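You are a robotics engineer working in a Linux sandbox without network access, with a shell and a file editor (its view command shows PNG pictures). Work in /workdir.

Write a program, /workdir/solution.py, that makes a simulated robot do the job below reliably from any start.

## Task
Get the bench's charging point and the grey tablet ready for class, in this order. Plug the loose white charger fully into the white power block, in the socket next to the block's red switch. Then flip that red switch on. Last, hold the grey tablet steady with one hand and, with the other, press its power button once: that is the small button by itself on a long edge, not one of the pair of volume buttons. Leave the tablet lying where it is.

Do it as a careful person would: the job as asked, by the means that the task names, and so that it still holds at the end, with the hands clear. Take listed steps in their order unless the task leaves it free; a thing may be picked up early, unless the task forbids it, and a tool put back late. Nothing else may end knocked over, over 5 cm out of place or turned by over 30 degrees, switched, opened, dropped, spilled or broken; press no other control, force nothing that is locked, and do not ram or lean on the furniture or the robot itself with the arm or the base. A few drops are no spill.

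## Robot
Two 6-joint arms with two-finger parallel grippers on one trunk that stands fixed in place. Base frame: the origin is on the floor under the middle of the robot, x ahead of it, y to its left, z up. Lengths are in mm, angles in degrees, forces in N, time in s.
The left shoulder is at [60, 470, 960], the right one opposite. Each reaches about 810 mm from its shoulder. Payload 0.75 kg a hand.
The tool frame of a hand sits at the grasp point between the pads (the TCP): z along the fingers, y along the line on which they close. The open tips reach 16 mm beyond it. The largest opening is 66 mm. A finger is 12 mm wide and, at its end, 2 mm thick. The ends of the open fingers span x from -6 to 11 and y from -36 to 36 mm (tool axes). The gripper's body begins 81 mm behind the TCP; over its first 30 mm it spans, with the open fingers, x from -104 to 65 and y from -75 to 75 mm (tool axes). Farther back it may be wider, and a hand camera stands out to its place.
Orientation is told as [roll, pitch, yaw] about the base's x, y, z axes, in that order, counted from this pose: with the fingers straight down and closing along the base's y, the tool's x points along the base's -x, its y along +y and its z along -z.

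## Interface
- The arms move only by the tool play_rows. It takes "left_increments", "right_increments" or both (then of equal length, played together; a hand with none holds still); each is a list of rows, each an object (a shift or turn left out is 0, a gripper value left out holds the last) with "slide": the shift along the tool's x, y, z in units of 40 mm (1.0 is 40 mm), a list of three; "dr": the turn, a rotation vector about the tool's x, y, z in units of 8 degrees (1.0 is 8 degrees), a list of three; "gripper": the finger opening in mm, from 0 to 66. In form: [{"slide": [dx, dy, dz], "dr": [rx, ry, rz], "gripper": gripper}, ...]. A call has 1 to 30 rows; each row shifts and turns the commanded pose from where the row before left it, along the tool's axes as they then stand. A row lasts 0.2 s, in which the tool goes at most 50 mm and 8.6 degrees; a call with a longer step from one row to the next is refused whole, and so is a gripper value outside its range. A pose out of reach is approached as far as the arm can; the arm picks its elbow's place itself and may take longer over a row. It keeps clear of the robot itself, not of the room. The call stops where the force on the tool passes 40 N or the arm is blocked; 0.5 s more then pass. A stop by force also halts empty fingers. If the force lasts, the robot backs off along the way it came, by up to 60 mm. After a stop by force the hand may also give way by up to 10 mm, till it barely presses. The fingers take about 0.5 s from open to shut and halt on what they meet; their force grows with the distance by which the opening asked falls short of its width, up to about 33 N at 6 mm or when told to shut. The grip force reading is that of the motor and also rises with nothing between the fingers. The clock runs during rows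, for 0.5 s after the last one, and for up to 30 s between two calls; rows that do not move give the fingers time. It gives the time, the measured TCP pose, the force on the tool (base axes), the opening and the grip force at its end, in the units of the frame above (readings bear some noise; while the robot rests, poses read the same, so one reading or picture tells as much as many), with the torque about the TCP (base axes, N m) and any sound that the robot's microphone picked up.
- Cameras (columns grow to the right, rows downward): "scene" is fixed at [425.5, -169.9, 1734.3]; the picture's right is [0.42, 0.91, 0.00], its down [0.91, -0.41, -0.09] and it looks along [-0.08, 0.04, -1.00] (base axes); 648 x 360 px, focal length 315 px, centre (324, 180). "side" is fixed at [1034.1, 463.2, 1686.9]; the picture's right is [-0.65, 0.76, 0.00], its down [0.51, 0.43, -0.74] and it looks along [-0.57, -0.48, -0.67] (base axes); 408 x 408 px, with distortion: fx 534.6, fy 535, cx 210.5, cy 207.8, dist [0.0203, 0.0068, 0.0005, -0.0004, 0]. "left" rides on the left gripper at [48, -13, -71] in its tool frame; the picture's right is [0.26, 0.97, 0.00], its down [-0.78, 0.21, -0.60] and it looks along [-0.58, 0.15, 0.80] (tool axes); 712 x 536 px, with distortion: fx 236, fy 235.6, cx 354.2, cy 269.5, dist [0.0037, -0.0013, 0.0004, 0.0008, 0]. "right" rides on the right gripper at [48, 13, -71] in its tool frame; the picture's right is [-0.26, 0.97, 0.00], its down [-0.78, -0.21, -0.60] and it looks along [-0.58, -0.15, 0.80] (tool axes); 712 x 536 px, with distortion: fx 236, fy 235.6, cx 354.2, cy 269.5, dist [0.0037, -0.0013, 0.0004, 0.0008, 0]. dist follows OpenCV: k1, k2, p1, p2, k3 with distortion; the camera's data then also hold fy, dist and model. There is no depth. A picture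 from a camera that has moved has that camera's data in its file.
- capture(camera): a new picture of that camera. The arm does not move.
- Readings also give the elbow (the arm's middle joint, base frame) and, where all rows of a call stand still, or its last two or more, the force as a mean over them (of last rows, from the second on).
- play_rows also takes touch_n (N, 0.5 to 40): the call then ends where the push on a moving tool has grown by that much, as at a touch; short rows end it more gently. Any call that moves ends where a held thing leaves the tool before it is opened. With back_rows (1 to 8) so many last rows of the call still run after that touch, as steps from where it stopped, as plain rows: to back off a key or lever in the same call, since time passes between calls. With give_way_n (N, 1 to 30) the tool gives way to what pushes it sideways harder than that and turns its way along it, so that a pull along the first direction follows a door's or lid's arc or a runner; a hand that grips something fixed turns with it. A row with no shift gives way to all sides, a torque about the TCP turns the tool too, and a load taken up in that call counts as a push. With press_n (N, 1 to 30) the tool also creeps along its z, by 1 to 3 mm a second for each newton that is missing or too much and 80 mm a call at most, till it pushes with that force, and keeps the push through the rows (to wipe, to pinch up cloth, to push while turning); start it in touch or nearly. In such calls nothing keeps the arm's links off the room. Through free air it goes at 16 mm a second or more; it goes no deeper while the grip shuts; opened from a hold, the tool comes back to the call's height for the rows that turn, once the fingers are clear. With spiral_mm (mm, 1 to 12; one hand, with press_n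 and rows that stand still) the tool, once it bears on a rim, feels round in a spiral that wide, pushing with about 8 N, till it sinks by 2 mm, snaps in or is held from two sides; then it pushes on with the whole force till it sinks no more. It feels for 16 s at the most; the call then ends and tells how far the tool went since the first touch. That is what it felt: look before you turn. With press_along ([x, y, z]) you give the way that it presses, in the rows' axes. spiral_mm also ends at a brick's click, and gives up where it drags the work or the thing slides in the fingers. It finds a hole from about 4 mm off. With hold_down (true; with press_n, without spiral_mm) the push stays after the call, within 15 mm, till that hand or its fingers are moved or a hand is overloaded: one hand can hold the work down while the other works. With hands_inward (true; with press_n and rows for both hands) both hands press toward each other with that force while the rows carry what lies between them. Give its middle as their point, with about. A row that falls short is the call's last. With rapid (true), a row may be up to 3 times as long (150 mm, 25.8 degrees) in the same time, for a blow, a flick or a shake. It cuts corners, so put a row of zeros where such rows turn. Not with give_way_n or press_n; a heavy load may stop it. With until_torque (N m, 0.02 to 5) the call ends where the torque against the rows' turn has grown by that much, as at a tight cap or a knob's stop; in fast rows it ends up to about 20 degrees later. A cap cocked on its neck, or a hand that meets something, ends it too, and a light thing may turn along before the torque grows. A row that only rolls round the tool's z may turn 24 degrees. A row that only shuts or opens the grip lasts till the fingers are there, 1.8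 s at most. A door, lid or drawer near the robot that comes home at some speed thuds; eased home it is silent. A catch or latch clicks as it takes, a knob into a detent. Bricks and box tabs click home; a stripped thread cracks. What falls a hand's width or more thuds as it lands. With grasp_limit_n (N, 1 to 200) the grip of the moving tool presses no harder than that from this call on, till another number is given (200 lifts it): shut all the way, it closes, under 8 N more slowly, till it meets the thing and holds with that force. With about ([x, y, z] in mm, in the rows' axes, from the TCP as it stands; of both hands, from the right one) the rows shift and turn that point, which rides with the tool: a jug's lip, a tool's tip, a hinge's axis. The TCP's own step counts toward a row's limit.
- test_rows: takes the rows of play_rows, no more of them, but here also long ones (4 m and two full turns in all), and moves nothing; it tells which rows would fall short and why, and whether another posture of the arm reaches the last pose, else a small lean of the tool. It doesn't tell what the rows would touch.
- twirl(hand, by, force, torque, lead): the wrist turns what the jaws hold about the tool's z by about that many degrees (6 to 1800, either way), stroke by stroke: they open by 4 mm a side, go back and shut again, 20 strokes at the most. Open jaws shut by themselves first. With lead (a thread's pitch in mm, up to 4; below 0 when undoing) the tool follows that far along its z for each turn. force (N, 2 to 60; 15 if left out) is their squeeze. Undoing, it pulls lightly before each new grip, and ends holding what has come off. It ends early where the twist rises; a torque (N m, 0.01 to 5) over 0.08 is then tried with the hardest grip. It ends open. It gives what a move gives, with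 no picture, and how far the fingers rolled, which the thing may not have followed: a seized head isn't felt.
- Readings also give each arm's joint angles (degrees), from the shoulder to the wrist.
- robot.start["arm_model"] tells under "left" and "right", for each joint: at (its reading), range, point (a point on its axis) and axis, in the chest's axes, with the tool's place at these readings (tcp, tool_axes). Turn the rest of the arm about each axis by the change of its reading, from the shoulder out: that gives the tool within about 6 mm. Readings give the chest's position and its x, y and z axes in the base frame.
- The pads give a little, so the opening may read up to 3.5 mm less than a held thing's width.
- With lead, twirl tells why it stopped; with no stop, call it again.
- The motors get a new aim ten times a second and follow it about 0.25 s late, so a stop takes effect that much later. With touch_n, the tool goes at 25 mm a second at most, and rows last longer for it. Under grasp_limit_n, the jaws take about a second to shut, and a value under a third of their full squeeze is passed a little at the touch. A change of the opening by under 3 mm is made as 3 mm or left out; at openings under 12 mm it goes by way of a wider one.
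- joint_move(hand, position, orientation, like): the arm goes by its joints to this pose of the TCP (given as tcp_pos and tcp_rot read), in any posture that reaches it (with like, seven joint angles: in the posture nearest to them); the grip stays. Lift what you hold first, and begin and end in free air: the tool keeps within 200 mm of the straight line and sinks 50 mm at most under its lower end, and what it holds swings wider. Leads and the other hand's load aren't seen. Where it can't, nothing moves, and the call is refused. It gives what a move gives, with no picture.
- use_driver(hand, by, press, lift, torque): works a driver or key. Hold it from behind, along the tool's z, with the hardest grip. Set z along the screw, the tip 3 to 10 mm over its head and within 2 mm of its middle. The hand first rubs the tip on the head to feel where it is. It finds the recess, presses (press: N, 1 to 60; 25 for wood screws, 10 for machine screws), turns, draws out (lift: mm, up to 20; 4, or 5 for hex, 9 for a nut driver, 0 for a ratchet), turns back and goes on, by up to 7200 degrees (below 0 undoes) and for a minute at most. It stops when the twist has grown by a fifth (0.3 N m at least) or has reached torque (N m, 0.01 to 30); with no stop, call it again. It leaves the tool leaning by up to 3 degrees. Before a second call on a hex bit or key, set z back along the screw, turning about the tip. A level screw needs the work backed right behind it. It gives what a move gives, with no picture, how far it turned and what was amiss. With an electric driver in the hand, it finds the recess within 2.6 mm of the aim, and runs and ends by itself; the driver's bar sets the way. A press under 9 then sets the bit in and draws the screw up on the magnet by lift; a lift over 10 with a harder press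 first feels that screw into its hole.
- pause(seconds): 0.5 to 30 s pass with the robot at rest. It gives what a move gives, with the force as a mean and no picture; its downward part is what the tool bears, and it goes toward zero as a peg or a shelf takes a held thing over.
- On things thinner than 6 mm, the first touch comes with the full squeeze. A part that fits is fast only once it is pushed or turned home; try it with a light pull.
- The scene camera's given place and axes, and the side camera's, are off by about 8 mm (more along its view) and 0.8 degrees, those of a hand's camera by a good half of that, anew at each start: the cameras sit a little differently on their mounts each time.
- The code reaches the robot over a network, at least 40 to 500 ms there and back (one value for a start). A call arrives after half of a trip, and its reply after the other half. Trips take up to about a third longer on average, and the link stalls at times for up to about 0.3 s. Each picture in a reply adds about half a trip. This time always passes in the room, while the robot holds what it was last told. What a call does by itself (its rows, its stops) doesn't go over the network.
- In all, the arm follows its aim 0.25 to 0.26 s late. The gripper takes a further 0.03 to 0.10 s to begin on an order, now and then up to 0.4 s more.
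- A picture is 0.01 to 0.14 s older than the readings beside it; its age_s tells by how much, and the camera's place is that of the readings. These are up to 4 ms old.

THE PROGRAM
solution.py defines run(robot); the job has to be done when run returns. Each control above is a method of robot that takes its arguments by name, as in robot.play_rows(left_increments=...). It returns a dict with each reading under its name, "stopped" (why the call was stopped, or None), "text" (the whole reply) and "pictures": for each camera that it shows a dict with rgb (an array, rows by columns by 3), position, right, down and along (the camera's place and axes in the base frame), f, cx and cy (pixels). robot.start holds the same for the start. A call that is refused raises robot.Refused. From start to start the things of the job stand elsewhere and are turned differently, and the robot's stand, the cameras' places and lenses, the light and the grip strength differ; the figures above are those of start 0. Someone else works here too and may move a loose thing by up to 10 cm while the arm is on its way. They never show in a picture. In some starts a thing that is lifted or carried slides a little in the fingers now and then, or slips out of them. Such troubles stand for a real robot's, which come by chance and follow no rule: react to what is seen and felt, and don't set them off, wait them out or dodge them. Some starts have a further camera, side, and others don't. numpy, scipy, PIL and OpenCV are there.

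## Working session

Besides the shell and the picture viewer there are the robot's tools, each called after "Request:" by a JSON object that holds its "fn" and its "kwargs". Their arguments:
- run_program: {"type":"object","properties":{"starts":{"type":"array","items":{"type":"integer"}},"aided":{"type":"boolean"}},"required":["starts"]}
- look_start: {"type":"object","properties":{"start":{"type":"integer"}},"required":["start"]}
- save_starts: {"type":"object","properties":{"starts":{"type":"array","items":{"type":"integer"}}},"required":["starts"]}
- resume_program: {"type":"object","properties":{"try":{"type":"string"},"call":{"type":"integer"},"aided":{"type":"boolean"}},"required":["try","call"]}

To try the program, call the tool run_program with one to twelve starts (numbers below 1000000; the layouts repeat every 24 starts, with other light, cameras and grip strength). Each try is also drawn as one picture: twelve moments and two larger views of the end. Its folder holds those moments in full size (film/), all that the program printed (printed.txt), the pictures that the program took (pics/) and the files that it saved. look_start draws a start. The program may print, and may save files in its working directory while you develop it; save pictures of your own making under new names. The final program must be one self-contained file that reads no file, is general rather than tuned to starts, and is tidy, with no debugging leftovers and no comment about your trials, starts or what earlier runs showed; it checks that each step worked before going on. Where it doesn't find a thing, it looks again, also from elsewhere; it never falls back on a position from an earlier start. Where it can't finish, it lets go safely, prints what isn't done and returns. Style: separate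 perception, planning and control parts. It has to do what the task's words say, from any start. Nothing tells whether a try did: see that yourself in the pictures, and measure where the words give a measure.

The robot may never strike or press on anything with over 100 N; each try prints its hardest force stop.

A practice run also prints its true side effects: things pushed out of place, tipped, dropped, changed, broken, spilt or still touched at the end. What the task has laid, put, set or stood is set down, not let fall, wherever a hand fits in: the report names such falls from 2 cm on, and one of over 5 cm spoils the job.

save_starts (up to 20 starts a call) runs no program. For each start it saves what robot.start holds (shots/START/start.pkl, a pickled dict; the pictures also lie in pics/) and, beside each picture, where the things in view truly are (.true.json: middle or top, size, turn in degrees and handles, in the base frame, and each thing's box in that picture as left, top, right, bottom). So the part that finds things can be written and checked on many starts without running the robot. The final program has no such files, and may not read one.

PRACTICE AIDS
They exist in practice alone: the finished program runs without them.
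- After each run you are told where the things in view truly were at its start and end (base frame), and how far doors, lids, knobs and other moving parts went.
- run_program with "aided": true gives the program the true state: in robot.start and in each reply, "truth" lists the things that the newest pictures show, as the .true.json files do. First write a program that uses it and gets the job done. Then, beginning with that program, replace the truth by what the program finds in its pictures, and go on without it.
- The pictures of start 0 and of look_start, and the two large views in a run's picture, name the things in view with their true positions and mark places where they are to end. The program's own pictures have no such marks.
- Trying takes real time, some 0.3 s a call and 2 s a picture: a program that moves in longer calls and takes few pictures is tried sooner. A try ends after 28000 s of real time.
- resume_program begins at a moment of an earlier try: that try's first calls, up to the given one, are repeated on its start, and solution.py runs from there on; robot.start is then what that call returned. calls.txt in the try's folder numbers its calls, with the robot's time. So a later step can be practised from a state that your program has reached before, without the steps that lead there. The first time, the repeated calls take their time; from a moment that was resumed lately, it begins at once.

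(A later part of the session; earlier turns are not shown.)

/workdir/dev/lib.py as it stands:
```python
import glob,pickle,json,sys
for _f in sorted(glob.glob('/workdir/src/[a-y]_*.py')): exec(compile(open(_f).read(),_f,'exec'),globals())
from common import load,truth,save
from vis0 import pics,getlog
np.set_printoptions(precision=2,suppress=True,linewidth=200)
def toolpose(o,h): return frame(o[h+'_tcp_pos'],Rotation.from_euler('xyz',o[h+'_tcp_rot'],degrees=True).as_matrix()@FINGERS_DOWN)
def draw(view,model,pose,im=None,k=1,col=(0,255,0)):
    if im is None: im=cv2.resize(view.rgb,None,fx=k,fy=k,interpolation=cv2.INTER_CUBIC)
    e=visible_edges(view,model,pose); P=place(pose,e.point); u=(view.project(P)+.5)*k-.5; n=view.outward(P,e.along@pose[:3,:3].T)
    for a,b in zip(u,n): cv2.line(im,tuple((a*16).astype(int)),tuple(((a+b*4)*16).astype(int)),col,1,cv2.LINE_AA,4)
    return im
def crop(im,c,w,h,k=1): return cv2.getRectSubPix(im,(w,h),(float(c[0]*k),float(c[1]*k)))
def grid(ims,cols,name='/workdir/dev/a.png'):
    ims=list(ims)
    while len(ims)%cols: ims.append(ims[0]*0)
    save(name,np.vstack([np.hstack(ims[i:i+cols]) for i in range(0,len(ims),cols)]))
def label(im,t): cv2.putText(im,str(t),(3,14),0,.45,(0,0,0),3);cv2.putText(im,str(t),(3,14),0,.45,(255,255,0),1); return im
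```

```bash
cd /workdir; cat src/a_geometry.py src/b_view.py src/c_models.py src/d_find.py
```

```text
"""Plug in the charger, switch the power block on, and press the grey tablet's power button.

The file has four parts: geometry, perception, planning and control; the job's steps come last.
Poses are 4x4 matrices in the base frame, lengths are in mm and angles in degrees.
"""
from collections import namedtuple
from itertools import chain, product, zip_longest

import cv2
import numpy as np
from scipy.ndimage import label as label_runs, median_filter
from scipy.spatial import ConvexHull
from scipy.spatial.transform import Rotation

# ======================================================================================
# Geometry
# ======================================================================================

X, Y, Z = np.eye(3)
FINGERS_DOWN = np.diag([-1.0, 1.0, -1.0])
inv = np.linalg.inv
norm = np.linalg.norm


def unit(v):
    v = np.asarray(v, float)
    return v / np.maximum(norm(v, axis=-1, keepdims=True), 1e-9)


def frame(position=(0, 0, 0), rotation=np.eye(3)):
    pose = np.eye(4)
    pose[:3, :3], pose[:3, 3] = rotation, position
    return pose


def turn(axis, degrees):
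    return Rotation.from_rotvec(np.asarray(axis) * degrees, degrees=True).as_matrix()


def place(pose, points):
    return np.asarray(points, float) @ pose[:3, :3].T + pose[:3, 3]


def shifted(pose, shift):
    return frame(pose[:3, 3] + shift, pose[:3, :3])


def nudged(pose, step):
    """The pose moved by a step (shift, rotation vector) along and about its own axes."""
    return pose @ frame(step[:3], turn(step[3:], 1.0))


def step_between(start, end):
    """The step that `nudged` needs to get from one pose to the other."""
    change = inv(start) @ end
    return np.r_[change[:3, 3], Rotation.from_matrix(change[:3, :3]).as_rotvec(degrees=True)]


def gap(a, b):
    """Distance and angle between two poses."""
    step = step_between(a, b)
    return norm(step[:3]), norm(step[3:])


def heading(direction):
    return np.degrees(np.arctan2(direction[1], direction[0]))


def levelled(pose):
    return frame(pose[:3, 3], turn(Z, heading(pose[:3, 0])))


# ======================================================================================
# Perception: pictures, and fitting a model's edges to them
# ======================================================================================

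# An edge point has a place, a direction (the inside lies to its left), a look and a weight.
Edges = namedtuple("Edges", "point along look weight")
Fit = namedtuple("Fit", "pose support seen spread")

# Looks: how (lightness, warmth, redness) inside differ from outside, scaled to a clear edge.
DARKER, LIGHTER, REDDER, COOLER, ANY, LINE = range(6)
CONTRAST = np.array([[-5, 0, 0], [5, 0, 0], [0, 0, 6], [0, -8, 0], [8, 14, 0], [-25, 0, 0]], np.float32)


def joined(parts):
    return Edges(*(np.concatenate(column) for column in zip(*parts)))


def segment(start, end, look, count, weight=1.0):
    start, end = np.asarray(start, float), np.asarray(end, float)
    share = (np.arange(count)[:, None] + 0.5) / count
    return Edges(start + share * (end - start), np.tile(unit(end - start), (count, 1)),
                 np.full(count, look), np.full(count, weight))


def circle(centre, radius, look, count, weight=1.0):
    angle = np.arange(count) * 2 * np.pi / count
    outward = np.c_[np.cos(angle), np.sin(angle), np.zeros(count)]
    return Edges(centre + radius * outward, np.cross(Z, outward), np.full(count, look), np.full(count, weight))


def only(edges, kept):
    return Edges(*(column[kept] for column in edges))


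def corners(half):
    return np.array(list(product((-1, 1), repeat=3))) * half


def outline(centres, radius, eye, look, count, weight=1.0):
    """The outline of the convex body that equal balls span, as seen from a point."""
    ahead = unit(centres.mean(0) - eye)
    right = unit(np.cross(ahead, np.eye(3)[np.abs(ahead).argmin()]))
    down = np.cross(ahead, right)
    rays = unit(centres - eye)[:, None]
    sine = np.minimum(radius / norm(centres - eye, axis=1), 0.99)[:, None, None]
    angle = np.arange(32)[:, None] * np.pi / 16
    sideways = unit(np.cross(rays, np.cos(angle) * right + np.sin(angle) * down))
    rim = (centres[:, None] + radius * (np.sqrt(1 - sine ** 2) * sideways - sine * rays) - eye).reshape(-1, 3)
    ring = ConvexHull(rim @ np.c_[right, -down] / np.maximum(rim @ ahead, 1.0)[:, None]).vertices
    rim = rim[np.r_[ring, ring[0]]]
    way = np.r_[0, np.cumsum(norm(np.diff(unit(rim), axis=0), axis=1))]
    stations = (np.arange(count) + 0.5) / count * way[-1]
    spread = np.c_[rim, np.ones(len(rim))] / norm(rim, axis=1)[:, None]
    blend = np.column_stack([np.interp(stations, way, column) for column in spread.T])
    along = unit(np.diff(rim, axis=0))[np.searchsorted(way, stations) - 1]
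    return Edges(eye + blend[:, :3] / blend[:, 3:], along, np.full(count, look), np.full(count, weight))


def solid(points):
    """The faces of the convex body with these corners."""
    return np.unique(ConvexHull(points).equations.round(6), axis=0)


def hidden(points, eye, faces):
    """Which points lie in or behind a convex body."""
    slope = (points - eye) @ faces[:, :3].T
    crossing = -(faces[:, :3] @ eye + faces[:, 3]) / np.where(slope == 0, 1e-9, slope)
    return np.where(slope < 0, crossing, 0).max(-1) < np.minimum(np.where(slope >= 0, crossing, 1).min(-1), 1)


class View:
    """A picture with its camera's pose and the convex bodies that block its sight."""

    def __init__(self, picture, pose=None, blockers=()):
        axes = np.column_stack([picture["right"], picture["down"], picture["along"]])
        self.pose = frame(picture["position"], Rotation.from_matrix(axes).as_matrix()) if pose is None else pose
        self.focal = np.array([picture["f"], picture.get("fy", picture["f"])])
        self.centre = np.array([picture["cx"], picture["cy"]]) - 0.5
        self.distortion = picture.get("dist", np.zeros(5))
        self.blockers = list(blockers)
        self.rgb = np.asarray(picture["rgb"])
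        red, green, blue = np.log(self.rgb.astype(np.float32) + 12).transpose(2, 0, 1)
        self.channels = np.dstack([(red + green + blue) / 3, red - blue, red - green])
        self.blurred = {}

    @property
    def eye(self):
        return self.pose[:3, 3]

    def project(self, points):
        local = (points - self.eye) @ self.pose[:3, :3]
        depth = np.maximum(local[..., 2], 1e-3)
        x, y = local[..., 0] / depth, local[..., 1] / depth
        k1, k2, p1, p2, k3 = self.distortion
        r = np.minimum(x * x + y * y, 4.0)
        gain = 1 + r * (k1 + r * (k2 + r * k3))
        bent = np.stack([x * gain + 2 * p1 * x * y + p2 * (r + 2 * x * x),
                         y * gain + 2 * p2 * x * y + p1 * (r + 2 * y * y)], -1)
        return np.clip(bent * self.focal + self.centre, -1e4, 1e4)

    def sees(self, points, border=3):
        """Which points are inside the picture with no blocker before them."""
        pixels = self.project(points)
        seen = ((pixels >= border) & (pixels < np.array(self.rgb.shape[1::-1]) - border)).all(-1)
        for faces in self.blockers:
            seen &= ~hidden(points, self.eye, faces)
        return seen

    def sample(self, pixels, blur=0.7):
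        if blur not in self.blurred:
            self.blurred[blur] = cv2.GaussianBlur(self.channels, (0, 0), blur)
        grid = pixels.reshape(-1, *pixels.shape[-2:]).astype(np.float32)
        values = cv2.remap(self.blurred[blur], grid, None, cv2.INTER_LINEAR, borderMode=cv2.BORDER_REPLICATE)
        return values.reshape(*pixels.shape[:-1], 3)

    def outward(self, points, along):
        direction = unit(self.project(points + 0.1 * along) - self.project(points))
        return np.stack([-direction[..., 1], direction[..., 0]], -1)

    def edge_strength(self, pixels, outward, look, scale):
        """How clearly each pixel (rows of edge points) shows its edge: 1 and more is clear."""
        blur, gain, line = 0.7 * scale, CONTRAST[look], look == LINE
        offset = outward * np.where(line, 2.0 * scale, 1.2 * scale)[:, None]
        inside, outside = self.sample(pixels - offset, blur), self.sample(pixels + offset, blur)
        step = (inside - outside) * gain
        strength = step.sum(-1)
        if (look == ANY).any():
            shading = (self.sample(pixels - 3 * offset, blur) - self.sample(pixels + 3 * offset, blur)) * gain
            size = np.sqrt((step * step).sum(-1)) + 1e-6
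            sharp = np.clip(1.5 * size - 0.5 * (shading * step).sum(-1) / size, 0, size)
            strength = np.where(look == ANY, sharp, strength)
        if line.any():
            dip = ((self.sample(pixels, blur) - (inside + outside) / 2) * gain).sum(-1)
            strength = np.where(line, scale * (dip - 0.3 * np.abs(step[..., 0])), strength)
        return strength


def visible_edges(view, model, pose):
    edges = model(place(inv(pose), view.eye))
    return only(edges, view.sees(place(pose, edges.point)))


def edge_slopes(view, edges, prior, step):
    """The edges' pixels and normals at a step from the prior, and how they move with that step."""
    pose = nudged(prior, step)
    points = place(pose, edges.point)
    pixels, outward = view.project(points), view.outward(points, edges.along @ pose[:3, :3].T)
    moved = view.project(np.array([place(nudged(prior, step + 0.01 * axis), edges.point) for axis in np.eye(6)]))
    return pixels, outward, ((moved - pixels) * outward).sum(-1).T / 0.01


def rate_steps(view, edges, outward, prior, steps, sigma, scale):
    """How well each step from the prior explains the picture, less a price for straying."""
    turns = Rotation.from_rotvec(steps[:, 3:], degrees=True).as_matrix()
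    points = place(prior, edges.point @ turns.transpose(0, 2, 1) + steps[:, None, :3])
    strength = np.tanh(view.edge_strength(view.project(points), outward, edges.look, scale))
    return strength @ edges.weight / edges.weight.sum() - 0.004 * ((steps / sigma) ** 2).sum(1)


def search_steps(view, model, prior, sigma, scales):
    """Coarse-to-fine random search; gives a few distinct steps from the prior that explain many edges."""
    random = np.random.default_rng(0)
    steps = np.vstack([np.zeros(6), random.normal(size=(2499, 6)) * sigma * [1, 1, 1, 0.7, 0.7, 0.7]])
    leaders = steps[:1]
    for scale in scales:
        edges = visible_edges(view, model, nudged(prior, leaders[0]))
        if len(edges.point) < 8:
            break
        _, outward, slopes = edge_slopes(view, edges, prior, leaders[0])
        steps = steps[np.argsort(-rate_steps(view, edges, outward, prior, steps, sigma, scale))]
        metric = slopes.T @ slopes / len(slopes) / scale ** 2
        leaders = []
        while len(leaders) < 16 and len(steps):
            leaders.append(steps[0])
            steps = steps[np.einsum("ni,ij,nj->n", steps - steps[0], metric, steps - steps[0]) > 0.4]
        leaders = np.array(leaders)
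        shape = np.linalg.cholesky(inv(3 * metric + np.diag((0.6 * sigma) ** -2.0)))
        noise = random.normal(size=(60, len(leaders), 6)) @ shape.T * random.uniform(0.3, 1.5, (60, 1, 1))
        steps = np.vstack([leaders, (leaders + noise).reshape(-1, 6)])
    return leaders[:4]


def refine_step(view, model, prior, sigma, step):
    """Pull the model onto the nearest edges; gives the fit and its rating."""
    for reach in (4, 3, 2, 2, 1.5):
        edges = visible_edges(view, model, nudged(prior, step))
        if len(edges.point) < 8:
            return Fit(prior, 0.0, 0, sigma), -1.0
        pixels, outward, slopes = edge_slopes(view, edges, prior, step)
        offsets = np.arange(-reach - 1, reach + 1.01, 0.2)
        strength = view.edge_strength(pixels + offsets[:, None, None] * outward, outward, edges.look, 1.0)
        peak = (strength[1:-1] >= strength[:-2]) & (strength[1:-1] >= strength[2:])
        merit = np.where(peak, np.tanh(strength[1:-1] / 2), 0) * np.exp(-(offsets[1:-1, None] / reach) ** 2)
        pick = merit.argmax(0) + 1
        miss = offsets[pick]
        clear = np.clip(strength[pick, np.arange(len(pick))] * 2 - 0.3, 0, 1) * (merit.max(0) > 0)
        change = np.zeros(6)
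        for tolerance in (reach, reach / 2, reach / 3, reach / 3):
            weight = edges.weight * clear / (1 + ((miss - slopes @ change) / tolerance) ** 2) ** 2
            knowledge = slopes.T @ (slopes * weight[:, None]) + np.diag(sigma ** -2.0)
            change = np.linalg.solve(knowledge, slopes.T @ (weight * miss) - step / sigma ** 2)
        step = step + change
    support = float(clear * (np.abs(miss - slopes @ change) < 1.2) @ edges.weight / edges.weight.sum())
    fit = Fit(nudged(prior, step), support, len(miss), np.sqrt(np.diag(inv(knowledge))))
    return fit, support - 0.004 * ((step / sigma) ** 2).sum()


def fit_model(view, model, prior, sigma, scales=(5, 4, 3, 2, 1.5, 1.5)):
    """The pose near the prior (sigma: its doubt, in its own axes) at which the model fits the view.

    The model gives its edges for an eye point in its own frame.
    """
    sigma = np.asarray(sigma, float)
    starts = [np.zeros(6), *search_steps(view, model, prior, sigma, scales)]
    return max((refine_step(view, model, prior, sigma, step) for step in starts), key=lambda pair: pair[1])[0]


# ======================================================================================
# Perception: the shapes of the things
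# ======================================================================================

# Power block: the origin is on the face of the socket next to the switch, x leads away from the switch.
BLOCK_HEIGHT = 51.0
SOCKET_PITCH, PLATE_HALF, RING_RADIUS, HOLE_RADIUS, PIN_OFFSET = 90.0, 41.0, 25.0, 2.6, 9.5
ROCKER_PIVOT, ROCKER_HALF, ROCKER_TILT = np.array([-80.0, 5.0, -9.0]), np.array([15.0, 10.0, 7.0]), 12.0

# Charger: the origin is the middle of its body, the pins point along -z and the lead along -x.
CHARGER_HALF, CHARGER_ROUNDING, PIN_LENGTH, PIN_RADIUS = np.array([22.0, 15.0, 22.0]), 4.0, 19.0, 2.0
PIN_TIPS, LEAD_ROOT = np.array([0.0, 0.0, -CHARGER_HALF[2] - PIN_LENGTH]), np.array([-22.0, 0.0, 5.0])
SEATED_HEIGHT = 23.5

# Tablet: the origin is the middle of its screen, x runs along its long edges. It rests on a hump in
# the middle of its back, on which it spins easily; a push near an edge tips it until the rim rests too.
TABLET_HALF, TABLET_ROUNDING, TABLET_HEIGHT, RIM_DEPTH = np.array([106.5, 69.0]), 8.5, 10.0, 7.2
SCREEN_HALF, BUTTON_HALF, BUTTON_DEPTH = np.array([97.0, 61.0]), np.array([7.0, 1.0, 1.2]), 3.0
HUMP_EDGE, TIPPING_ANGLE = np.array([0.0, 31.0, -TABLET_HEIGHT]), 4.4


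def tipped(tablet, angle=TIPPING_ANGLE):
    """The tablet tipped toward its +y edge."""
    return tablet @ frame(HUMP_EDGE, turn(X, -angle)) @ frame(-HUMP_EDGE)


def rectangle(centre, half, look, spacing, inset=0.0, weight=1.0):
    """The four level edges round a centre, each shortened at both ends by the inset."""
    ring = centre + np.array([[-1, -1, 0], [1, -1, 0], [1, 1, 0], [-1, 1, 0]]) * np.r_[half, 0]
    parts = []
    for start, end in zip(ring, np.roll(ring, -1, 0)):
        trim = inset * unit(end - start)
        parts.append(segment(start + trim, end - trim, look, int(norm(end - start) / spacing), weight))
    return parts


def rocker_model(tilt):
    centres = place(frame(ROCKER_PIVOT, turn(Y, tilt)), corners(ROCKER_HALF - 1))

    def model(eye):
        edges = outline(centres, 1.0, eye, REDDER, 30)
        return only(edges, edges.point[:, 2] > ROCKER_PIVOT[2])
    return model


def block_model(tilt=-ROCKER_TILT):
    parts, rocker = [], rocker_model(tilt)
    for centre in (np.zeros(3), SOCKET_PITCH * X):
        parts.append(circle(centre, RING_RADIUS, LINE, 40))
        parts += [circle(centre + side * PIN_OFFSET * Y, HOLE_RADIUS, DARKER, 10, 2.0) for side in (-1, 1)]
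    return lambda eye: joined(parts + [rocker(eye)])


def charger_model(eye):
    parts = [outline(corners(CHARGER_HALF - CHARGER_ROUNDING), CHARGER_ROUNDING, eye, ANY, 120)]
    body = solid(corners(CHARGER_HALF - 0.5))
    for side in (-1, 1):
        centres = np.array([PIN_TIPS + PIN_RADIUS * Z, -CHARGER_HALF * Z]) + side * PIN_OFFSET * X
        pin = outline(centres, PIN_RADIUS, eye, ANY, 36, 1.5)
        parts.append(only(pin, ~hidden(pin.point, eye, body)))
    return joined(parts)


def tablet_model(eye):
    arc = circle(np.zeros(3), TABLET_ROUNDING - 1.5, ANY, 12).point
    core = corners(np.r_[TABLET_HALF - TABLET_ROUNDING, RIM_DEPTH / 2 - 1.5]) - RIM_DEPTH / 2 * Z
    rim = (core[:, None] + arc)[(core[:, None, :2] * arc[:, :2]).min(-1) > -1e-6]
    return joined(rectangle(np.zeros(3), SCREEN_HALF, DARKER, 6.0, 3.0) + [outline(rim, 1.5, eye, COOLER, 90, 0.7)])


def button_model(along):
    centres = np.array([along, -TABLET_HALF[1] - 0.6, -BUTTON_DEPTH]) + corners(BUTTON_HALF - 0.3)
    return lambda eye: outline(centres, 0.3, eye, LIGHTER, 30, 2.0)


def together(*models):
    return lambda eye: joined([model(eye) for model in models])


# Finger: its outline from the tip back, in the tool's axes and for an opening of zero.
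FINGER_TIP = np.array([[8.4, 0.3, 16.8], [-1.8, 0.15, 16.8]])
FINGER_SLOPES = np.array([[0.21, 0.415, -1.0], [-0.333, 0.084, -1.0]])


def finger_model(opening):
    parts = []
    for side in (1, -1):
        tip = FINGER_TIP + opening / 2 * Y
        ends = np.array([tip[0] + 40 * FINGER_SLOPES[0], tip[0], tip[1], tip[1] + 40 * FINGER_SLOPES[1]])
        ends = (ends * [1, side, 1])[::side]
        parts += [segment(a, b, DARKER, count) for a, b, count in zip(ends, ends[1:], (16, 5, 16))]
    edges = joined(parts)
    return lambda eye: edges


def finger_solids(tool, opening):
    """Bodies slightly larger than the two fingers."""
    points = [(x, y, 18.0) for x in (-3.5, 10.0) for y in (-0.5, 2.0)]
    points += [(x, y, -50.0) for x in (-26.0, 25.0) for y in (4.0, 32.0)]
    return [solid(place(tool, (np.array(points) + opening / 2 * Y) * [1, side, 1])) for side in (1, -1)]


def charger_solid(charger):
    return solid(place(charger, corners(CHARGER_HALF + 1.5)))


# ======================================================================================
# Perception: spotting the things in a wide view
# ======================================================================================

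BENCH = 705.0
BENCH_AREA = np.array([[140.0, -560.0], [860.0, 760.0]])
MAP_CELL = 2.5


class Map:
    """A view drawn onto a level plane: lightness, warmth and redness against those of the bench's wood."""

    def __init__(self, view, height):
        self.height = height
        x, y = (np.arange(low, high, MAP_CELL) for low, high in BENCH_AREA.T)
        points = np.dstack([*np.meshgrid(x, y), np.full((len(y), len(x)), height)])
        self.known = view.sees(points) & (unit(view.eye - points)[..., 2] > 0.45)
        colours = view.sample(view.project(points), 0.5)
        seen = colours[self.known] if self.known.any() else colours[0]
        low, high = np.percentile(seen[:, 1], [60, 90])
        self.light, self.warm, self.red = (colours - np.median(seen[(seen[:, 1] >= low) & (seen[:, 1] <= high)], 0)
                                           ).transpose(2, 0, 1)

    def turned(self, layer, yaw):
        """Running sums of the layer and of its known cells on a grid turned by the yaw, and the map onto it."""
        size = int(np.hypot(*layer.shape))
        warp = cv2.getRotationMatrix2D((layer.shape[1] / 2, layer.shape[0] / 2), yaw, 1.0)
        warp[:, 2] += size / 2 - np.array(layer.shape[::-1]) / 2
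        known = self.known.astype(np.float32)
        sums = cv2.integral(cv2.warpAffine(np.dstack([layer * known, known]), warp, (size, size)), sdepth=cv2.CV_32F)
        return sums, warp

    def spots(self, layer, inside, beside, yaws, floor, mask=None):
        """Level poses, best first, at which all inside boxes exceed all boxes beside them in a layer."""
        found = []
        rows, columns = np.nonzero(self.known if mask is None else mask & self.known)
        cells = np.c_[columns, rows, np.ones(len(rows))]
        for yaw in yaws if len(cells) else ():
            sums, warp = self.turned(layer, yaw)
            at = (cells @ warp.T).round().astype(int)

            def means(boxes):
                for box in boxes:
                    first, last = (np.clip(at + np.round(np.array(corner) / MAP_CELL).astype(int), 0, len(sums) - 1)
                                   for corner in (box[:2], box[2:]))
                    total = (sums[last[:, 1], last[:, 0]] + sums[first[:, 1], first[:, 0]]
                             - sums[last[:, 1], first[:, 0]] - sums[first[:, 1], last[:, 0]])
                    yield total[:, 0] / np.maximum(total[:, 1], 1), total[:, 1] / np.maximum((last - first).prod(1), 1)

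            within = [np.where(share > 0.4, mean, 0) for mean, share in means(inside)]
            around = [np.where(share > 0.3, mean, 0.3) for mean, share in means(beside)]
            score = (np.min(within, 0) + np.mean(within, 0) - np.max(around, 0) - np.mean(around, 0)) / 2
            found += [(score[i], yaw, *(BENCH_AREA[0] + MAP_CELL * cells[i, :2])) for i in np.argsort(-score)[:60]]
        poses = []
        for score, yaw, x, y in sorted(found, reverse=True):
            if score > floor and all(norm(pose[:2, 3] - [x, y]) > 60 for pose in poses):
                poses.append(frame([x, y, self.height], turn(Z, yaw)))
        return poses[:5]

    @property
    def bare(self):
        """How surely each cell shows no wood, from 0 to 1."""
        return np.clip(-self.warm / 0.3, 0, 1)

    @property
    def white(self):
        return self.bare * np.clip(0.7 + self.light / 0.3, 0, 1)


def free_room(view, points):
    """How far the bench is seen to be bare wood round each point."""
    top = Map(view, BENCH)
    room = cv2.distanceTransform(((top.bare < 0.3) & top.known).astype(np.uint8), cv2.DIST_L2, 5) * MAP_CELL
    cells = np.clip((points[:, :2] - BENCH_AREA[0]) / MAP_CELL, 0, np.array(room.shape[::-1]) - 1).astype(int)
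    return room[cells[:, 1], cells[:, 0]]


def margins(half_x, half_y, inner, outer):
    """The four boxes along the sides of a rectangle, between two distances from them."""
    return [(half_x + inner, -half_y, half_x + outer, half_y), (-half_x - outer, -half_y, -half_x - inner, half_y),
            (-half_x, half_y + inner, half_x, half_y + outer), (-half_x, -half_y - outer, half_x, -half_y - inner)]


def spot_block(view):
    """Poses of a long white block with a small red switch at one end."""
    top = Map(view, BENCH + BLOCK_HEIGHT)
    _, _, stats, centres = cv2.connectedComponentsWithStats((top.red > 0.4).astype(np.uint8))
    switch = np.zeros_like(top.known)
    for area, (column, row) in zip(stats[:, cv2.CC_STAT_AREA] * MAP_CELL ** 2, centres):
        if 200 < area < 1500:
            switch[round(row), round(column)] = True
    inside = [(-20, -35, 20, -18), (-20, 16, 20, 28), (45, -45, 190, -5), (45, -5, 190, 35)]
    beside = [(-20, -78, 190, -58), (-20, 48, 190, 68), (-100, -35, -60, 25)]
    found = top.spots(top.white, inside, beside, range(0, 360, 3), 0.15, switch)
    return [pose @ frame(-ROCKER_PIVOT * [1, 1, 0]) for pose in found]


def spot_tablet(view):
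    """Poses of a tablet that is neither of the wood's colour nor blue."""
    top = Map(view, BENCH + TABLET_HEIGHT)
    grey = top.bare * np.clip(1 + (top.warm + 0.65) / 0.1, -1, 1)
    every_other = np.zeros_like(top.known)
    every_other[::2, ::2] = grey[::2, ::2] > 0.3
    return top.spots(grey, margins(*TABLET_HALF - 4, -14, 0), margins(*TABLET_HALF, 5, 18), range(0, 180, 5), 0.2,
                     every_other)


def spot_charger(view):
    """Poses of a white lump of the charger's size."""
    top = Map(view, BENCH + 55)
    core = cv2.blur(top.white, (7, 7)) > 0.35
    inside = [(-18, -11, 0, 0), (0, -11, 18, 0), (-18, 0, 0, 11), (0, 0, 18, 11)]
    return top.spots(top.white, inside, margins(22, 15, 8, 18), range(0, 180, 15), 0.2, core)


# ======================================================================================
# Perception: measuring the things from near by
# ======================================================================================

def measure_block(view, rough):
    fit = fit_model(view, block_model(), rough, [10, 10, 8, 4, 4, 4])
    return fit if fit.support > 0.65 and fit.seen > 90 else None


def measure_tablet(view, rough):
    fit = fit_model(view, tablet_model, rough, [10, 10, 6, 3, 3, 4])
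    return fit if fit.support > 0.6 and fit.seen > 110 else None


def measure_charger(view, rough):
    fits = [fit_model(view, charger_model, frame(np.r_[rough[:2, 3], BENCH - PIN_TIPS[2]], turn(Z, yaw)),
                      [8, 8, 4, 1.5, 1.5, 15]) for yaw in range(0, 180, 45)]
    best = max(fits, key=lambda fit: fit.support)
    if best.support < 0.7 or best.seen < 90:
        return None
    ways = [best.pose, best.pose @ frame(rotation=turn(Z, 180))]
    return best._replace(pose=max(ways, key=lambda pose: lead_evidence(view, pose)))


def lead_evidence(view, charger):
    """How much paler than its sides the place is where the lead would leave the charger."""
    line = LEAD_ROOT - np.arange(4.0, 20.0)[:, None] * X
    line = line[~hidden(line, place(inv(charger), view.eye), solid(corners(CHARGER_HALF)))]
    if len(line) < 3:
        return 0.1
    middle, left, right = (view.sample(view.project(place(charger, line + side * Y))) @ [1, -1, 0]
                           for side in (0, 8, -8))
    return float(np.mean(middle - np.maximum(left, right)) + np.mean(middle - (left + right) / 2))


def find_power_button(view, tablet):
    """Where along the tablet's -y edge a pale button sits by itself, or None."""
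    along = np.arange(-95.0, 95.0)
    points = place(tablet, [[(x, -TABLET_HALF[1] - 0.3, z) for x in along] for z in np.arange(-6.0, -0.9, 0.5)])
    seen = view.sees(points).all(0)
    light = view.sample(view.project(points), 0.5)[..., 0]
    pale = cv2.blur(light - median_filter(light, (1, 61), mode="mirror"), (3, 3)).max(0) * seen
    marks, count = label_runs(pale > max(0.08, 0.45 * np.percentile(pale, 95)))
    runs = [along[marks == mark + 1] for mark in range(count)]
    buttons = np.array([run.mean() for run in runs if 7 <= len(run) <= 22])
    alone = [x for x in buttons if (np.abs(buttons - x) < 40).sum() == 1 and seen[np.abs(along - x) < 32].all()]
    return alone[0] if len(alone) == 1 and len(buttons) >= 3 else None


def screen_is_lit(view, tablet):
    """A screen that is on has strong colours, one that is off is black or mirrors the room."""
    x, y = np.meshgrid(*(np.linspace(-0.9, 0.9, 24) * half for half in SCREEN_HALF))
    points = place(tablet, np.dstack([x, y, 0 * x]))
    points = points[view.sees(points)]
    coloured = view.sample(view.project(points))[:, 1] < -0.6
    note('  screen',len(points),round(coloured.mean(),2),np.percentile(view.sample(view.project(points))[:, 1],[10,50,90])) #D
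    return coloured.sum() > max(0.3 * len(points), 10)
```

```bash
cd /workdir; cat dev/rec.py dev/mkres.py dev/brief.sh dev/ends.py dev/show.py; diff dev/src_047/r_job.py src/r_job.py; ls runs | tail -5
```

```text
import pickle as _pk, time as _tm
np.set_printoptions(precision=2,suppress=True,linewidth=200)
LOG=[]; _NOTES=[]
def note(*a):
    _NOTES.append(' '.join(str(x) for x in a)); open('notes.txt','a').write(_NOTES[-1]+'\n')
class Rec:
    def __init__(s,r): s._r=r; s.truth={}; s.n=0; s.start=r.start; s.Refused=r.Refused; LOG.append(('start',r.start))
    def __getattr__(s,n):
        def f(**k):
            o=getattr(s._r,n)(**k); o['args']=k; LOG.append((n,o)); s.n=len(LOG)-1
            if o.get('truth'): s.truth={**getattr(s,'truth',{}),**{t['name']:t for t in o['truth'][::-1]}}
            return o
        return f
def dump():
    for n,o in LOG:
        for p in o.get('pictures',{}).values():
            if not isinstance(p['rgb'],bytes): p['rgb']=cv2.imencode('.webp',np.ascontiguousarray(p['rgb'][...,::-1]),[cv2.IMWRITE_WEBP_QUALITY,101])[1].tobytes()
    _pk.dump(LOG,open('log.pkl','wb'))
def tag(name,**k): LOG.append(('tag',dict(name=name,**k)))
def say(arm,t=''):
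    o=arm.reply; extra=[l for l in o['text'].split('\n') if not l.startswith(('left','right','chest','clock'))]
    note(len([1 for n,_ in LOG if n not in('tag','start')]),t,'t',o['clock'],arm.pose[:3,3],'q',arm.joints.round(1),'F',arm.force,'w',arm.opening,o[arm.hand+'_gripper_force'],extra or '')

_follow=Arm.follow
def _f(self,path,**k):
    q0,s0=self.joints.copy(),self.slack.copy(); r=_follow(self,path,**k); tag('follow',hand=self.hand,q0=q0,s0=s0,goal=path[-1],q=self.joints.copy(),slack=self.slack.copy(),n=len(path),k=k); return r
Arm.follow=_f
"""mkres.py run call exp.py : solution.py for a resumed experiment, with the job's state rebuilt"""
from lib import *
L=getlog(sys.argv[1]); st=L[0][1]; call=int(sys.argv[2])
S={k:st[k] for k in ('arm_model','chest position','chest axes')}
class R: start=st
for h in ('left','right'):
    p=st['pictures'][h]; p['rgb']=np.zeros((4,4,3),np.uint8)
arms={h:Arm(R,h) for h in ('left','right')}; n=-1; state={}
for name,o in L:
    if name!='tag':
        n+=1
        if n>call: break
        if 'right_tcp_pos' in o: last=o
    elif o['name']=='look':
        a=arms[o['hand']]; a.read(last); a.offsets.values=a.kinematics.solve(o['tool'],a.joints)-a.joints; a.mount=inv(o['tool'])@o['pose']
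    elif o['name']=='follow': arms[o['hand']].slack=o['slack']
    elif o['name']=='fit' and o['fit'][1]>0.55:
        key={'together':'tablet','tablet_model':'tablet','block_model':'block','charger_model':'charger'}.get(o['model'])
        if key: state[key]=o['fit'][0].tolist()
A={h:dict(offsets=a.offsets.values.tolist(),mount=a.mount.tolist(),stated=a.stated_mount.tolist(),slack=np.array(a.slack).tolist()) for h,a in arms.items()}
src=''.join(open(f).read() for f in sorted(glob.glob('/workdir/src/[a-y]_*.py')))+open('/workdir/dev/rec.py').read()
src+='\nSTART=%r\nARMS=%r\nSTATE=%r\n'%(S,A,state)+'''
def revive(robot):
    job=Job.__new__(Job); job.robot=robot; job.overview=job.block=job.charger=job.tablet=job.hold=None; job.yaw=-90.; job.sway=0.
    for hand,d in ARMS.items():
        a=Arm.__new__(Arm); a.robot,a.hand=robot,hand; a.kinematics=Kinematics(START,hand); a.offsets=JointOffsets(a.kinematics)
        a.offsets.values=np.array(d['offsets']); a.offsets.doubt*=0.2; a.mount=np.array(d['mount']); a.stated_mount=np.array(d['stated']); a.mount_support=1.0
        a.slack,a.heard=np.array(d['slack']),[]; a.read(robot.start); setattr(job,hand,a)
    for k,v in STATE.items(): setattr(job,k,np.array(v))
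    robot.start.setdefault("pictures",{})
    return job
def blue(robot):
    o=robot.capture(camera='right'); r=o['pictures']['right']['rgb'].astype(int)
    return int(((r[...,2]-r[...,0]>70)&(r[...,1]-r[...,0]>40)).mean()*1000)
'''+open('/workdir/dev/'+sys.argv[3]).read()
open('/workdir/solution.py','w').write(src)
#!/bin/bash
# brief.sh run-prefix pattern
for d in /workdir/runs/$1*; do echo "== $(basename $d)"; grep -E "$2" $d/notes.txt | sed -E "s/'name': 'charger', //; s/'size': \[[^]]*\], //; s/np.float64//g; s/ q \[[^]]*\]//; s/  +/ /g; s/'stops so far[^']*',? ?//; s/; the commanded pose is now the measured one//; s/\(the readings are from after the stop\)//; s/stopped in row [0-9]+ \([a-z]+ hand\): //" | cut -c1-${3:-190}; done
"""ends.py prefix : last film frame and last hand picture of each run"""
from show import *
import os
ims=[]
for d in sorted(sum((glob.glob('/workdir/runs/'+a+'*') for a in sys.argv[1:] if a[0]!='-'),[])):
    f=sorted(glob.glob(d+'/film/*.png'))[-1]; im=cv2.imread(f)[...,::-1]; im=cv2.resize(im,(432,240),interpolation=cv2.INTER_AREA)
    if '-h' in sys.argv:
        l=looks(os.path.basename(d))[-1]; im=np.vstack([im,cv2.resize(l['view'].rgb,(432,325),interpolation=cv2.INTER_AREA)])
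    ims.append(label(np.ascontiguousarray(im),os.path.basename(d)))
grid(ims,3)
"""show.py run idx... : overlay of the fits made on each hand picture"""
import sys; sys.path.insert(0,'/workdir/dev')
from lib import *
def looks(run):
    L=getlog(run); out=[]; last=None
    for n,o in L:
        if n=='capture': last=o
        elif n=='tag' and o['name']=='look':
            p=dict(last['pictures'][o['hand']]); 
            if isinstance(p['rgb'],bytes): p['rgb']=cv2.imdecode(np.frombuffer(p['rgb'],np.uint8),1)[...,::-1].copy()
            v=View(p,o['pose'],finger_solids(o['tool'],o['opening'])); out.append(dict(view=v,tool=o['tool'],opening=o['opening'],fits=[],reply=last,hand=o['hand']))
        elif n=='tag' and o['name']=='fit' and out: out[-1]['fits'].append(o)
    return out
MODELS=dict(charger_model=charger_model,block_model=block_model(),tablet_model=tablet_model,rocker_model=rocker_model(-12))
if __name__=='__main__':
    LK=looks(sys.argv[1])
    if len(sys.argv)==2:
        for i,l in enumerate(LK): print(i,l['hand'],l['opening'],[(f['model'][:4],round(f['fit'][1],2)) for f in l['fits']])
        sys.exit()
    ims=[]
    for i in map(int,sys.argv[2:]):
        l=LK[i]; im=l['view'].rgb.copy(); 
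        best={}
        for f in l['fits']:
            if f['model'] in MODELS and (f['model'] not in best or f['fit'][1]>best[f['model']]['fit'][1]): best[f['model']]=f
        for f in best.values(): draw(l['view'],MODELS[f['model']],f['fit'][0],im)
        ims.append(label(im,f"{i} {[(m[:4],round(f['fit'][1],2)) for m,f in best.items()]}"))
    grid(ims,2 if len(ims)>1 else 1)
10a11,12
> HOLD_LEAN = 28.0
> DEPTHS = ((5.0, 0.0), (7.0, 1.3), (9.0, -1.3))
361,362c363,364
<         tool = plan_poke(arm.kinematics, place(tablet, [0.25 * button, 53.0, 0.0]), TIP_LOWER,
<                          heading(-tablet[:3, 1]), 28.0, swings=range(-45, 46, 15), sways=(0,))
---
>         tool = plan_poke(arm.kinematics, place(tablet, [0.45 * button, 57.0, 0.0]), TIP_LOWER,
>                          heading(-tablet[:3, 1]), HOLD_LEAN, swings=range(-45, 46, 15), sways=(0,))
377c379
<         stopped = arm.bear_down(12.0, 3.0, hold_down=True)
---
>         stopped = arm.bear_down(13.0, 3.0, hold_down=True)
392,403c394,395
<     def press_button(self, arm, holder, button, answered):
<         """Press the button until the screen has answered; false where it has not."""
<         lying, self.tablet = self.tablet, tipped(self.tablet)
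<         face = np.array([button, -TABLET_HALF[1] - 1.0, -BUTTON_DEPTH - 2.0])
<         stroke = plan_stroke(arm.kinematics, place(self.tablet, face), self.tablet[:3, 1])
<         face[0] -= 1.5 * stroke @ self.tablet[:3, 0]
<         tool = plan_poke(arm.kinematics, place(self.tablet, face), TIP_UPPER, heading(self.tablet[:3, 1]), 20.0,
<                          swings=range(-30, 31, 10), other_hand=holder.pose)
<         if tool is None:
<             raise Trouble("the power button is out of reach")
<         note('  presser',heading(-tool[:3,0]),np.degrees(np.arccos(-tool[2,2])),hand_gap(tool,holder.pose),stroke) #D
<         tool = inv(self.tablet) @ tool
---
>     def line_up(self, arm, press, height):
>         """Bring the fingertips to rest where their stroke will meet the button; gives its length, or None.
405,406c397,411
<         def before(distance, height=0.0):
<             return shifted(self.tablet @ tool, height * Z - distance * stroke)
---
>         They always come from above, as the shoulder sticks in small moves.
>         """
>         allowance = np.zeros(3)
>         for _ in range(10):
>             start = self.tablet @ shifted(press.tool, allowance + height * Z - 5 * press.way)
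>             arm.move(shifted(start, 12 * Z), stride=12.0)
>             arm.move(start, stride=4.0)
>             arm.relax()
>             off = place(inv(self.tablet) @ arm.pose, TIP_UPPER) - place(press.tool, TIP_UPPER) - height * Z
>             miss = off - off[1] * press.way
>             note('  line',off,miss) #D
>             if abs(miss[2]) < press.leeway and abs(miss[0]) < 3.0 and off[1] < -2:
>                 return -off[1]
>             allowance -= 0.25 * (off + 5 * press.way)
>         return None
408,430c413,415
<         arm.travel(backed(before(5), 35, 60), within=10.0)
<         if not self.sight_button(arm, holder, button, [self.tablet, tipped(lying, 2.0), lying], [7, 7, 5, 2, 2, 3]):
<             return False
<         for height in (45, 18):
<             arm.move(before(5, height), stride=20.0, within=1 + height / 10)
<             if not self.sight_button(arm, holder, button, [self.tablet], [2.5, 2.5, 2.5, 1, 1, 1]):
<                 return False
<         arm.grip(0)
<         arm.move(before(5), stride=6.0, within=1.2)
<         arm.relax()
<         arm.heard,holder.heard=[],[] #D
<         note('  start',place(inv(self.tablet)@arm.pose,TIP_UPPER),arm.force) #D
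<         depth = place(inv(self.tablet) @ arm.pose, TIP_UPPER)[1] - face[1]
<         for deeper in (7.0, 10.0):
<             if answered() or arm.sweep((deeper - depth) * stroke, 4.5):
<                 break
<             depth = deeper
<             note('  in',place(inv(self.tablet)@arm.pose,TIP_UPPER),arm.force,arm.heard,holder.heard,arm.reply['left_ft_force']) #D
<         arm.sweep(-(depth + 6) * stroke, 12.0)
<         note('  out',place(inv(self.tablet)@arm.pose,TIP_UPPER),arm.heard,holder.heard) #D
<         arm.move(backed(arm.pose, 20, 45), stride=15.0)
<         arm.grip(OPEN)
<         return answered()
---
>     def press_button(self, arm, holder, button, answered):
>         """Tap the button until the screen has answered; false where it has not."""
>         return False
053_start109
054_start109
055_start109
056_start109
057_start109
```

```bash
cd /workdir/dev; python3 mkres.py 047_start107 94 e29.py; python3 -m py_compile ../solution.py; cat ../runs/057*/notes.txt | grep -E "TAP|presser|RESULT" | cut -c1-200
```

```text
  presser 7 [ 0.14  0.12 -0.98] 20.038471502358746 [-1.28  1.02  0.04] [ 0.14 -0.   -0.    0.03 -0.06 -0.  ] [ 60.91  61.56  52.41  -4.48  56.19 -25.96]
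  presser 7 [ 0.15  0.11 -0.98] 21.256857268231684 [-1.32  1.08  0.04] [ 0.15 -0.   -0.    0.03 -0.07 -0.  ] [ 61.27  60.55  54.13  -5.11  55.7  -22.68]
TAP 0 dark [ 80.  -70.5  -4.6] -7.5 True 1
TAP 1 lit [ 78.4 -70.5  -4.6] -5.7 True 1
TAP 0 dark [ 76.4 -70.5  -6.4] -8.4 False 0
TAP 1 dark [ 78.7 -70.5  -4.5] -4.9 True 1
TAP 0 lit [ 78.9 -70.5  -6.3] -6.4 True 0
TAP 1 dark [ 78.7 -70.5  -4.5] -5.9 True 1
  presser 7 [ 0.15  0.11 -0.98] 21.256857268231684 [-1.32  1.08  0.04] [ 0.15 -0.   -0.    0.03 -0.07 -0.  ] [ 61.27  60.55  54.13  -5.11  55.7  -22.68]
  presser 7 [ 0.15  0.11 -0.98] 22.518035629604185 [-1.31  1.08  0.04] [ 0.15 -0.   -0.    0.03 -0.07 -0.  ] [ 61.12  60.39  54.41  -5.09  55.58 -22.85]
TAP 0 lit [ 79.4 -70.5  -6.5] -8.2 False 0
TAP 1 lit [ 75.9 -70.5  -4.8] -6.7 True 1
TAP 0 dark [ 77.7 -70.5  -7.1] -7.9 True 0
TAP 1 lit [ 76.2 -70.5  -5.5] -7.0 True 1
TAP 0 dark [ 77.  -70.5  -4.5] -5.7 True 1
TAP 1 lit [ 80.1 -70.5  -4.9] -6.1 True 1
  presser 7 [ 0.15  0.11 -0.98] 22.518035629604185 [-1.31  1.08  0.04] [ 0.15 -0.   -0.    0.03 -0.07 -0.  ] [ 61.12  60.39  54.41  -5.09  55.58 -22.85]
  presser 7 [ 0.15  0.11 -0.98] 22.35815348305688 [-1.31  1.08  0.04] [ 0.15 -0.   -0.    0.03 -0.07 -0.  ] [ 61.02  60.67  53.75  -5.08  55.95 -22.79]
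TAP 0 dark [ 80.7 -70.5  -5.3] -7.8 True 1
TAP 1 lit [ 76.5 -70.5  -6.8] -8.8 False 0
TAP 0 lit [ 77.4 -70.5  -6.2] -6.3 True 1
TAP 1 dark [ 80.5 -70.5  -6.1] -8.9 True 1
RESULT [293.0, 119.0, 713.0] 88.0
  presser 7 [ 0.14  0.12 -0.98] 22.424479944629567 [-1.28  1.02  0.04] [ 0.14 -0.   -0.    0.03 -0.06 -0.  ] [ 60.72  61.48  52.3   -4.45  56.37 -26.1 ]
  presser 7 [ 0.28  0.11 -0.95] 18.580631207262613 [-1.29  1.03  0.04] [ 0.14 -0.   -0.    0.02 -0.07 -0.  ] [ 63.55  59.44  57.72 -14.96  50.67 -16.04]
TAP 0 lit [ 76.8 -70.5  -4.6] -4.9 True 1
TAP 1 dark [ 77.2 -70.5  -6.1] -7.2 True 1
TAP 0 lit [ 80.1 -70.5  -7. ] -7.0 False 0
TAP 1 lit [ 80.4 -70.5  -4.7] -6.0 True 1
TAP 0 dark [ 78.1 -70.5  -5.4] -5.8 True 1
TAP 1 lit [ 80.2 -70.5  -4.3] -4.8 True 1
  presser 7 [ 0.28  0.11 -0.95] 18.580631207262613 [-1.29  1.03  0.04] [ 0.14 -0.   -0.    0.02 -0.07 -0.  ] [ 63.55  59.44  57.72 -14.96  50.67 -16.04]
  presser 7 [ 0.28  0.11 -0.95] 19.45186301060332 [-1.29  1.04  0.04] [ 0.14 -0.   -0.    0.02 -0.07 -0.  ] [ 63.37  59.44  57.68 -14.96  50.7  -16.04]
TAP 0 dark [ 79.9 -70.5  -6.4] -9.3 False 0
TAP 1 dark [ 78.7 -70.5  -5.9] -7.7 True 0
TAP 0 lit [ 80.  -70.5  -5.9] -8.0 True 1
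TAP 1 dark [ 79.9 -70.5  -4.6] -4.6 True 1
TAP 0 lit [ 78.8 -70.5  -6.9] -5.9 True 1
TAP 1 dark [ 76.1 -70.5  -6.3] -7.8 True 0
  presser 7 [ 0.28  0.11 -0.95] 19.45186301060332 [-1.29  1.04  0.04] [ 0.14 -0.   -0.    0.02 -0.07 -0.  ] [ 63.37  59.44  57.68 -14.96  50.7  -16.04]
  presser 7 [ 0.28  0.11 -0.95] 19.73776594201658 [-1.28  1.03  0.04] [ 0.14 -0.   -0.    0.02 -0.07 -0.  ] [ 63.24  59.48  57.58 -14.86  50.69 -16.42]
TAP 0 lit [ 79.4 -70.5  -4.9] -6.7 False 1
TAP 1 lit [ 79.2 -70.5  -5.2] -5.4 False 1
TAP 0 lit [ 77.8 -70.5  -5.5] -6.6 True 1
TAP 1 dark [ 76.9 -70.5  -6.8] -7.9 True 1
RESULT [297.0, 120.0, 713.0] 90.0
```

Request:
{"fn": "resume_program", "kwargs": {"try": "047_start107", "call": 94, "aided": true}}

```text
start 107: the program ran to its end; ended at 1099 s after 622 calls; force stops 0; side effects: tablet is still touched; picture: runs/058_start107/film.png
truly, at the start (base frame, mm): charger middle [352.0, 5.0, 736.0], turned -53.0 degrees; desk socket middle [627.0, -185.0, 746.0], turned -90.0 degrees; power block switch middle [547.0, -180.0, 748.0], turned to -12.0 degrees (shut -12.0, open 12.0); tablet middle [340.0, 170.0, 710.0], turned 90.0 degrees; grey tablet volume down button middle [306.0, 102.0, 712.0], slid to -0.0 (shut 0.0, open 0.0); grey tablet volume up button middle [284.0, 102.0, 712.0], slid to -0.0 (shut 0.0, open 0.0); charging plug middle [465.0, 151.0, 708.0], turned 0.0 degrees; charging lead middle [490.0, 25.0, 711.0]
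truly, at the end (base frame, mm): charger middle [627.0, -185.0, 770.0], turned -90.0 degrees; desk socket middle [627.0, -185.0, 746.0], turned -90.0 degrees; power block switch middle [547.0, -180.0, 748.0], turned to 12.0 degrees (shut -12.0, open 12.0); tablet middle [354.0, 176.0, 713.0], turned 91.0 degrees; grey tablet power button middle [433.0, 110.0, 720.0], slid to -0.0 (shut 0.0, open 0.0); charging plug middle [466.0, 151.0, 708.0], turned -2.0 degrees; grey tablet volume down button middle [321.0, 108.0, 720.0], slid to -0.0 (shut 0.0, open 0.0); grey tablet volume up button middle [299.0, 107.0, 720.0], slid to -0.0 (shut 0.0, open 0.0); charging lead middle [608.0, -13.0, 714.0]; highlighter middle [721.0, 365.0, 713.0], turned 95.0 degrees; spray bottle middle [780.0, 150.0, 840.0], turned 90.0 degrees; spray bottle trigger middle [780.0, 113.0, 930.0], turned to -0.0 degrees (shut 0.0, open 20.0); pen middle [730.0, 425.0, 710.0], turned -4.0 degrees; highlighter cap middle [766.0, 370.0, 713.0], turned 95.0 degrees; tablet middle [510.0, 665.0, 710.0], turned 176.0 degrees
truly, parts that move: power block switch turns from -12 (shut) to 12 (open) degrees: -12 at the start, -12 to 12 on the way, 12 at the end; grey tablet volume down button slides from 0 (shut) to 0 (open) mm: -0 at the start, -0 to -0 on the way, -0 at the end; grey tablet volume up button slides from 0 (shut) to 0 (open) mm: -0 at the start, -0 to -0 on the way, -0 at the end; spray bottle trigger turns from 0 (shut) to 20 (open) degrees: -0 at the start, -0 to -0 on the way, -0 at the end; grey tablet power button slides from 0 (shut) to 0 (open) mm: -0 at the start, -0 to -0 on the way, -0 at the end
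TROUBLE the right hand cannot reach [439.  94. 777.]
```

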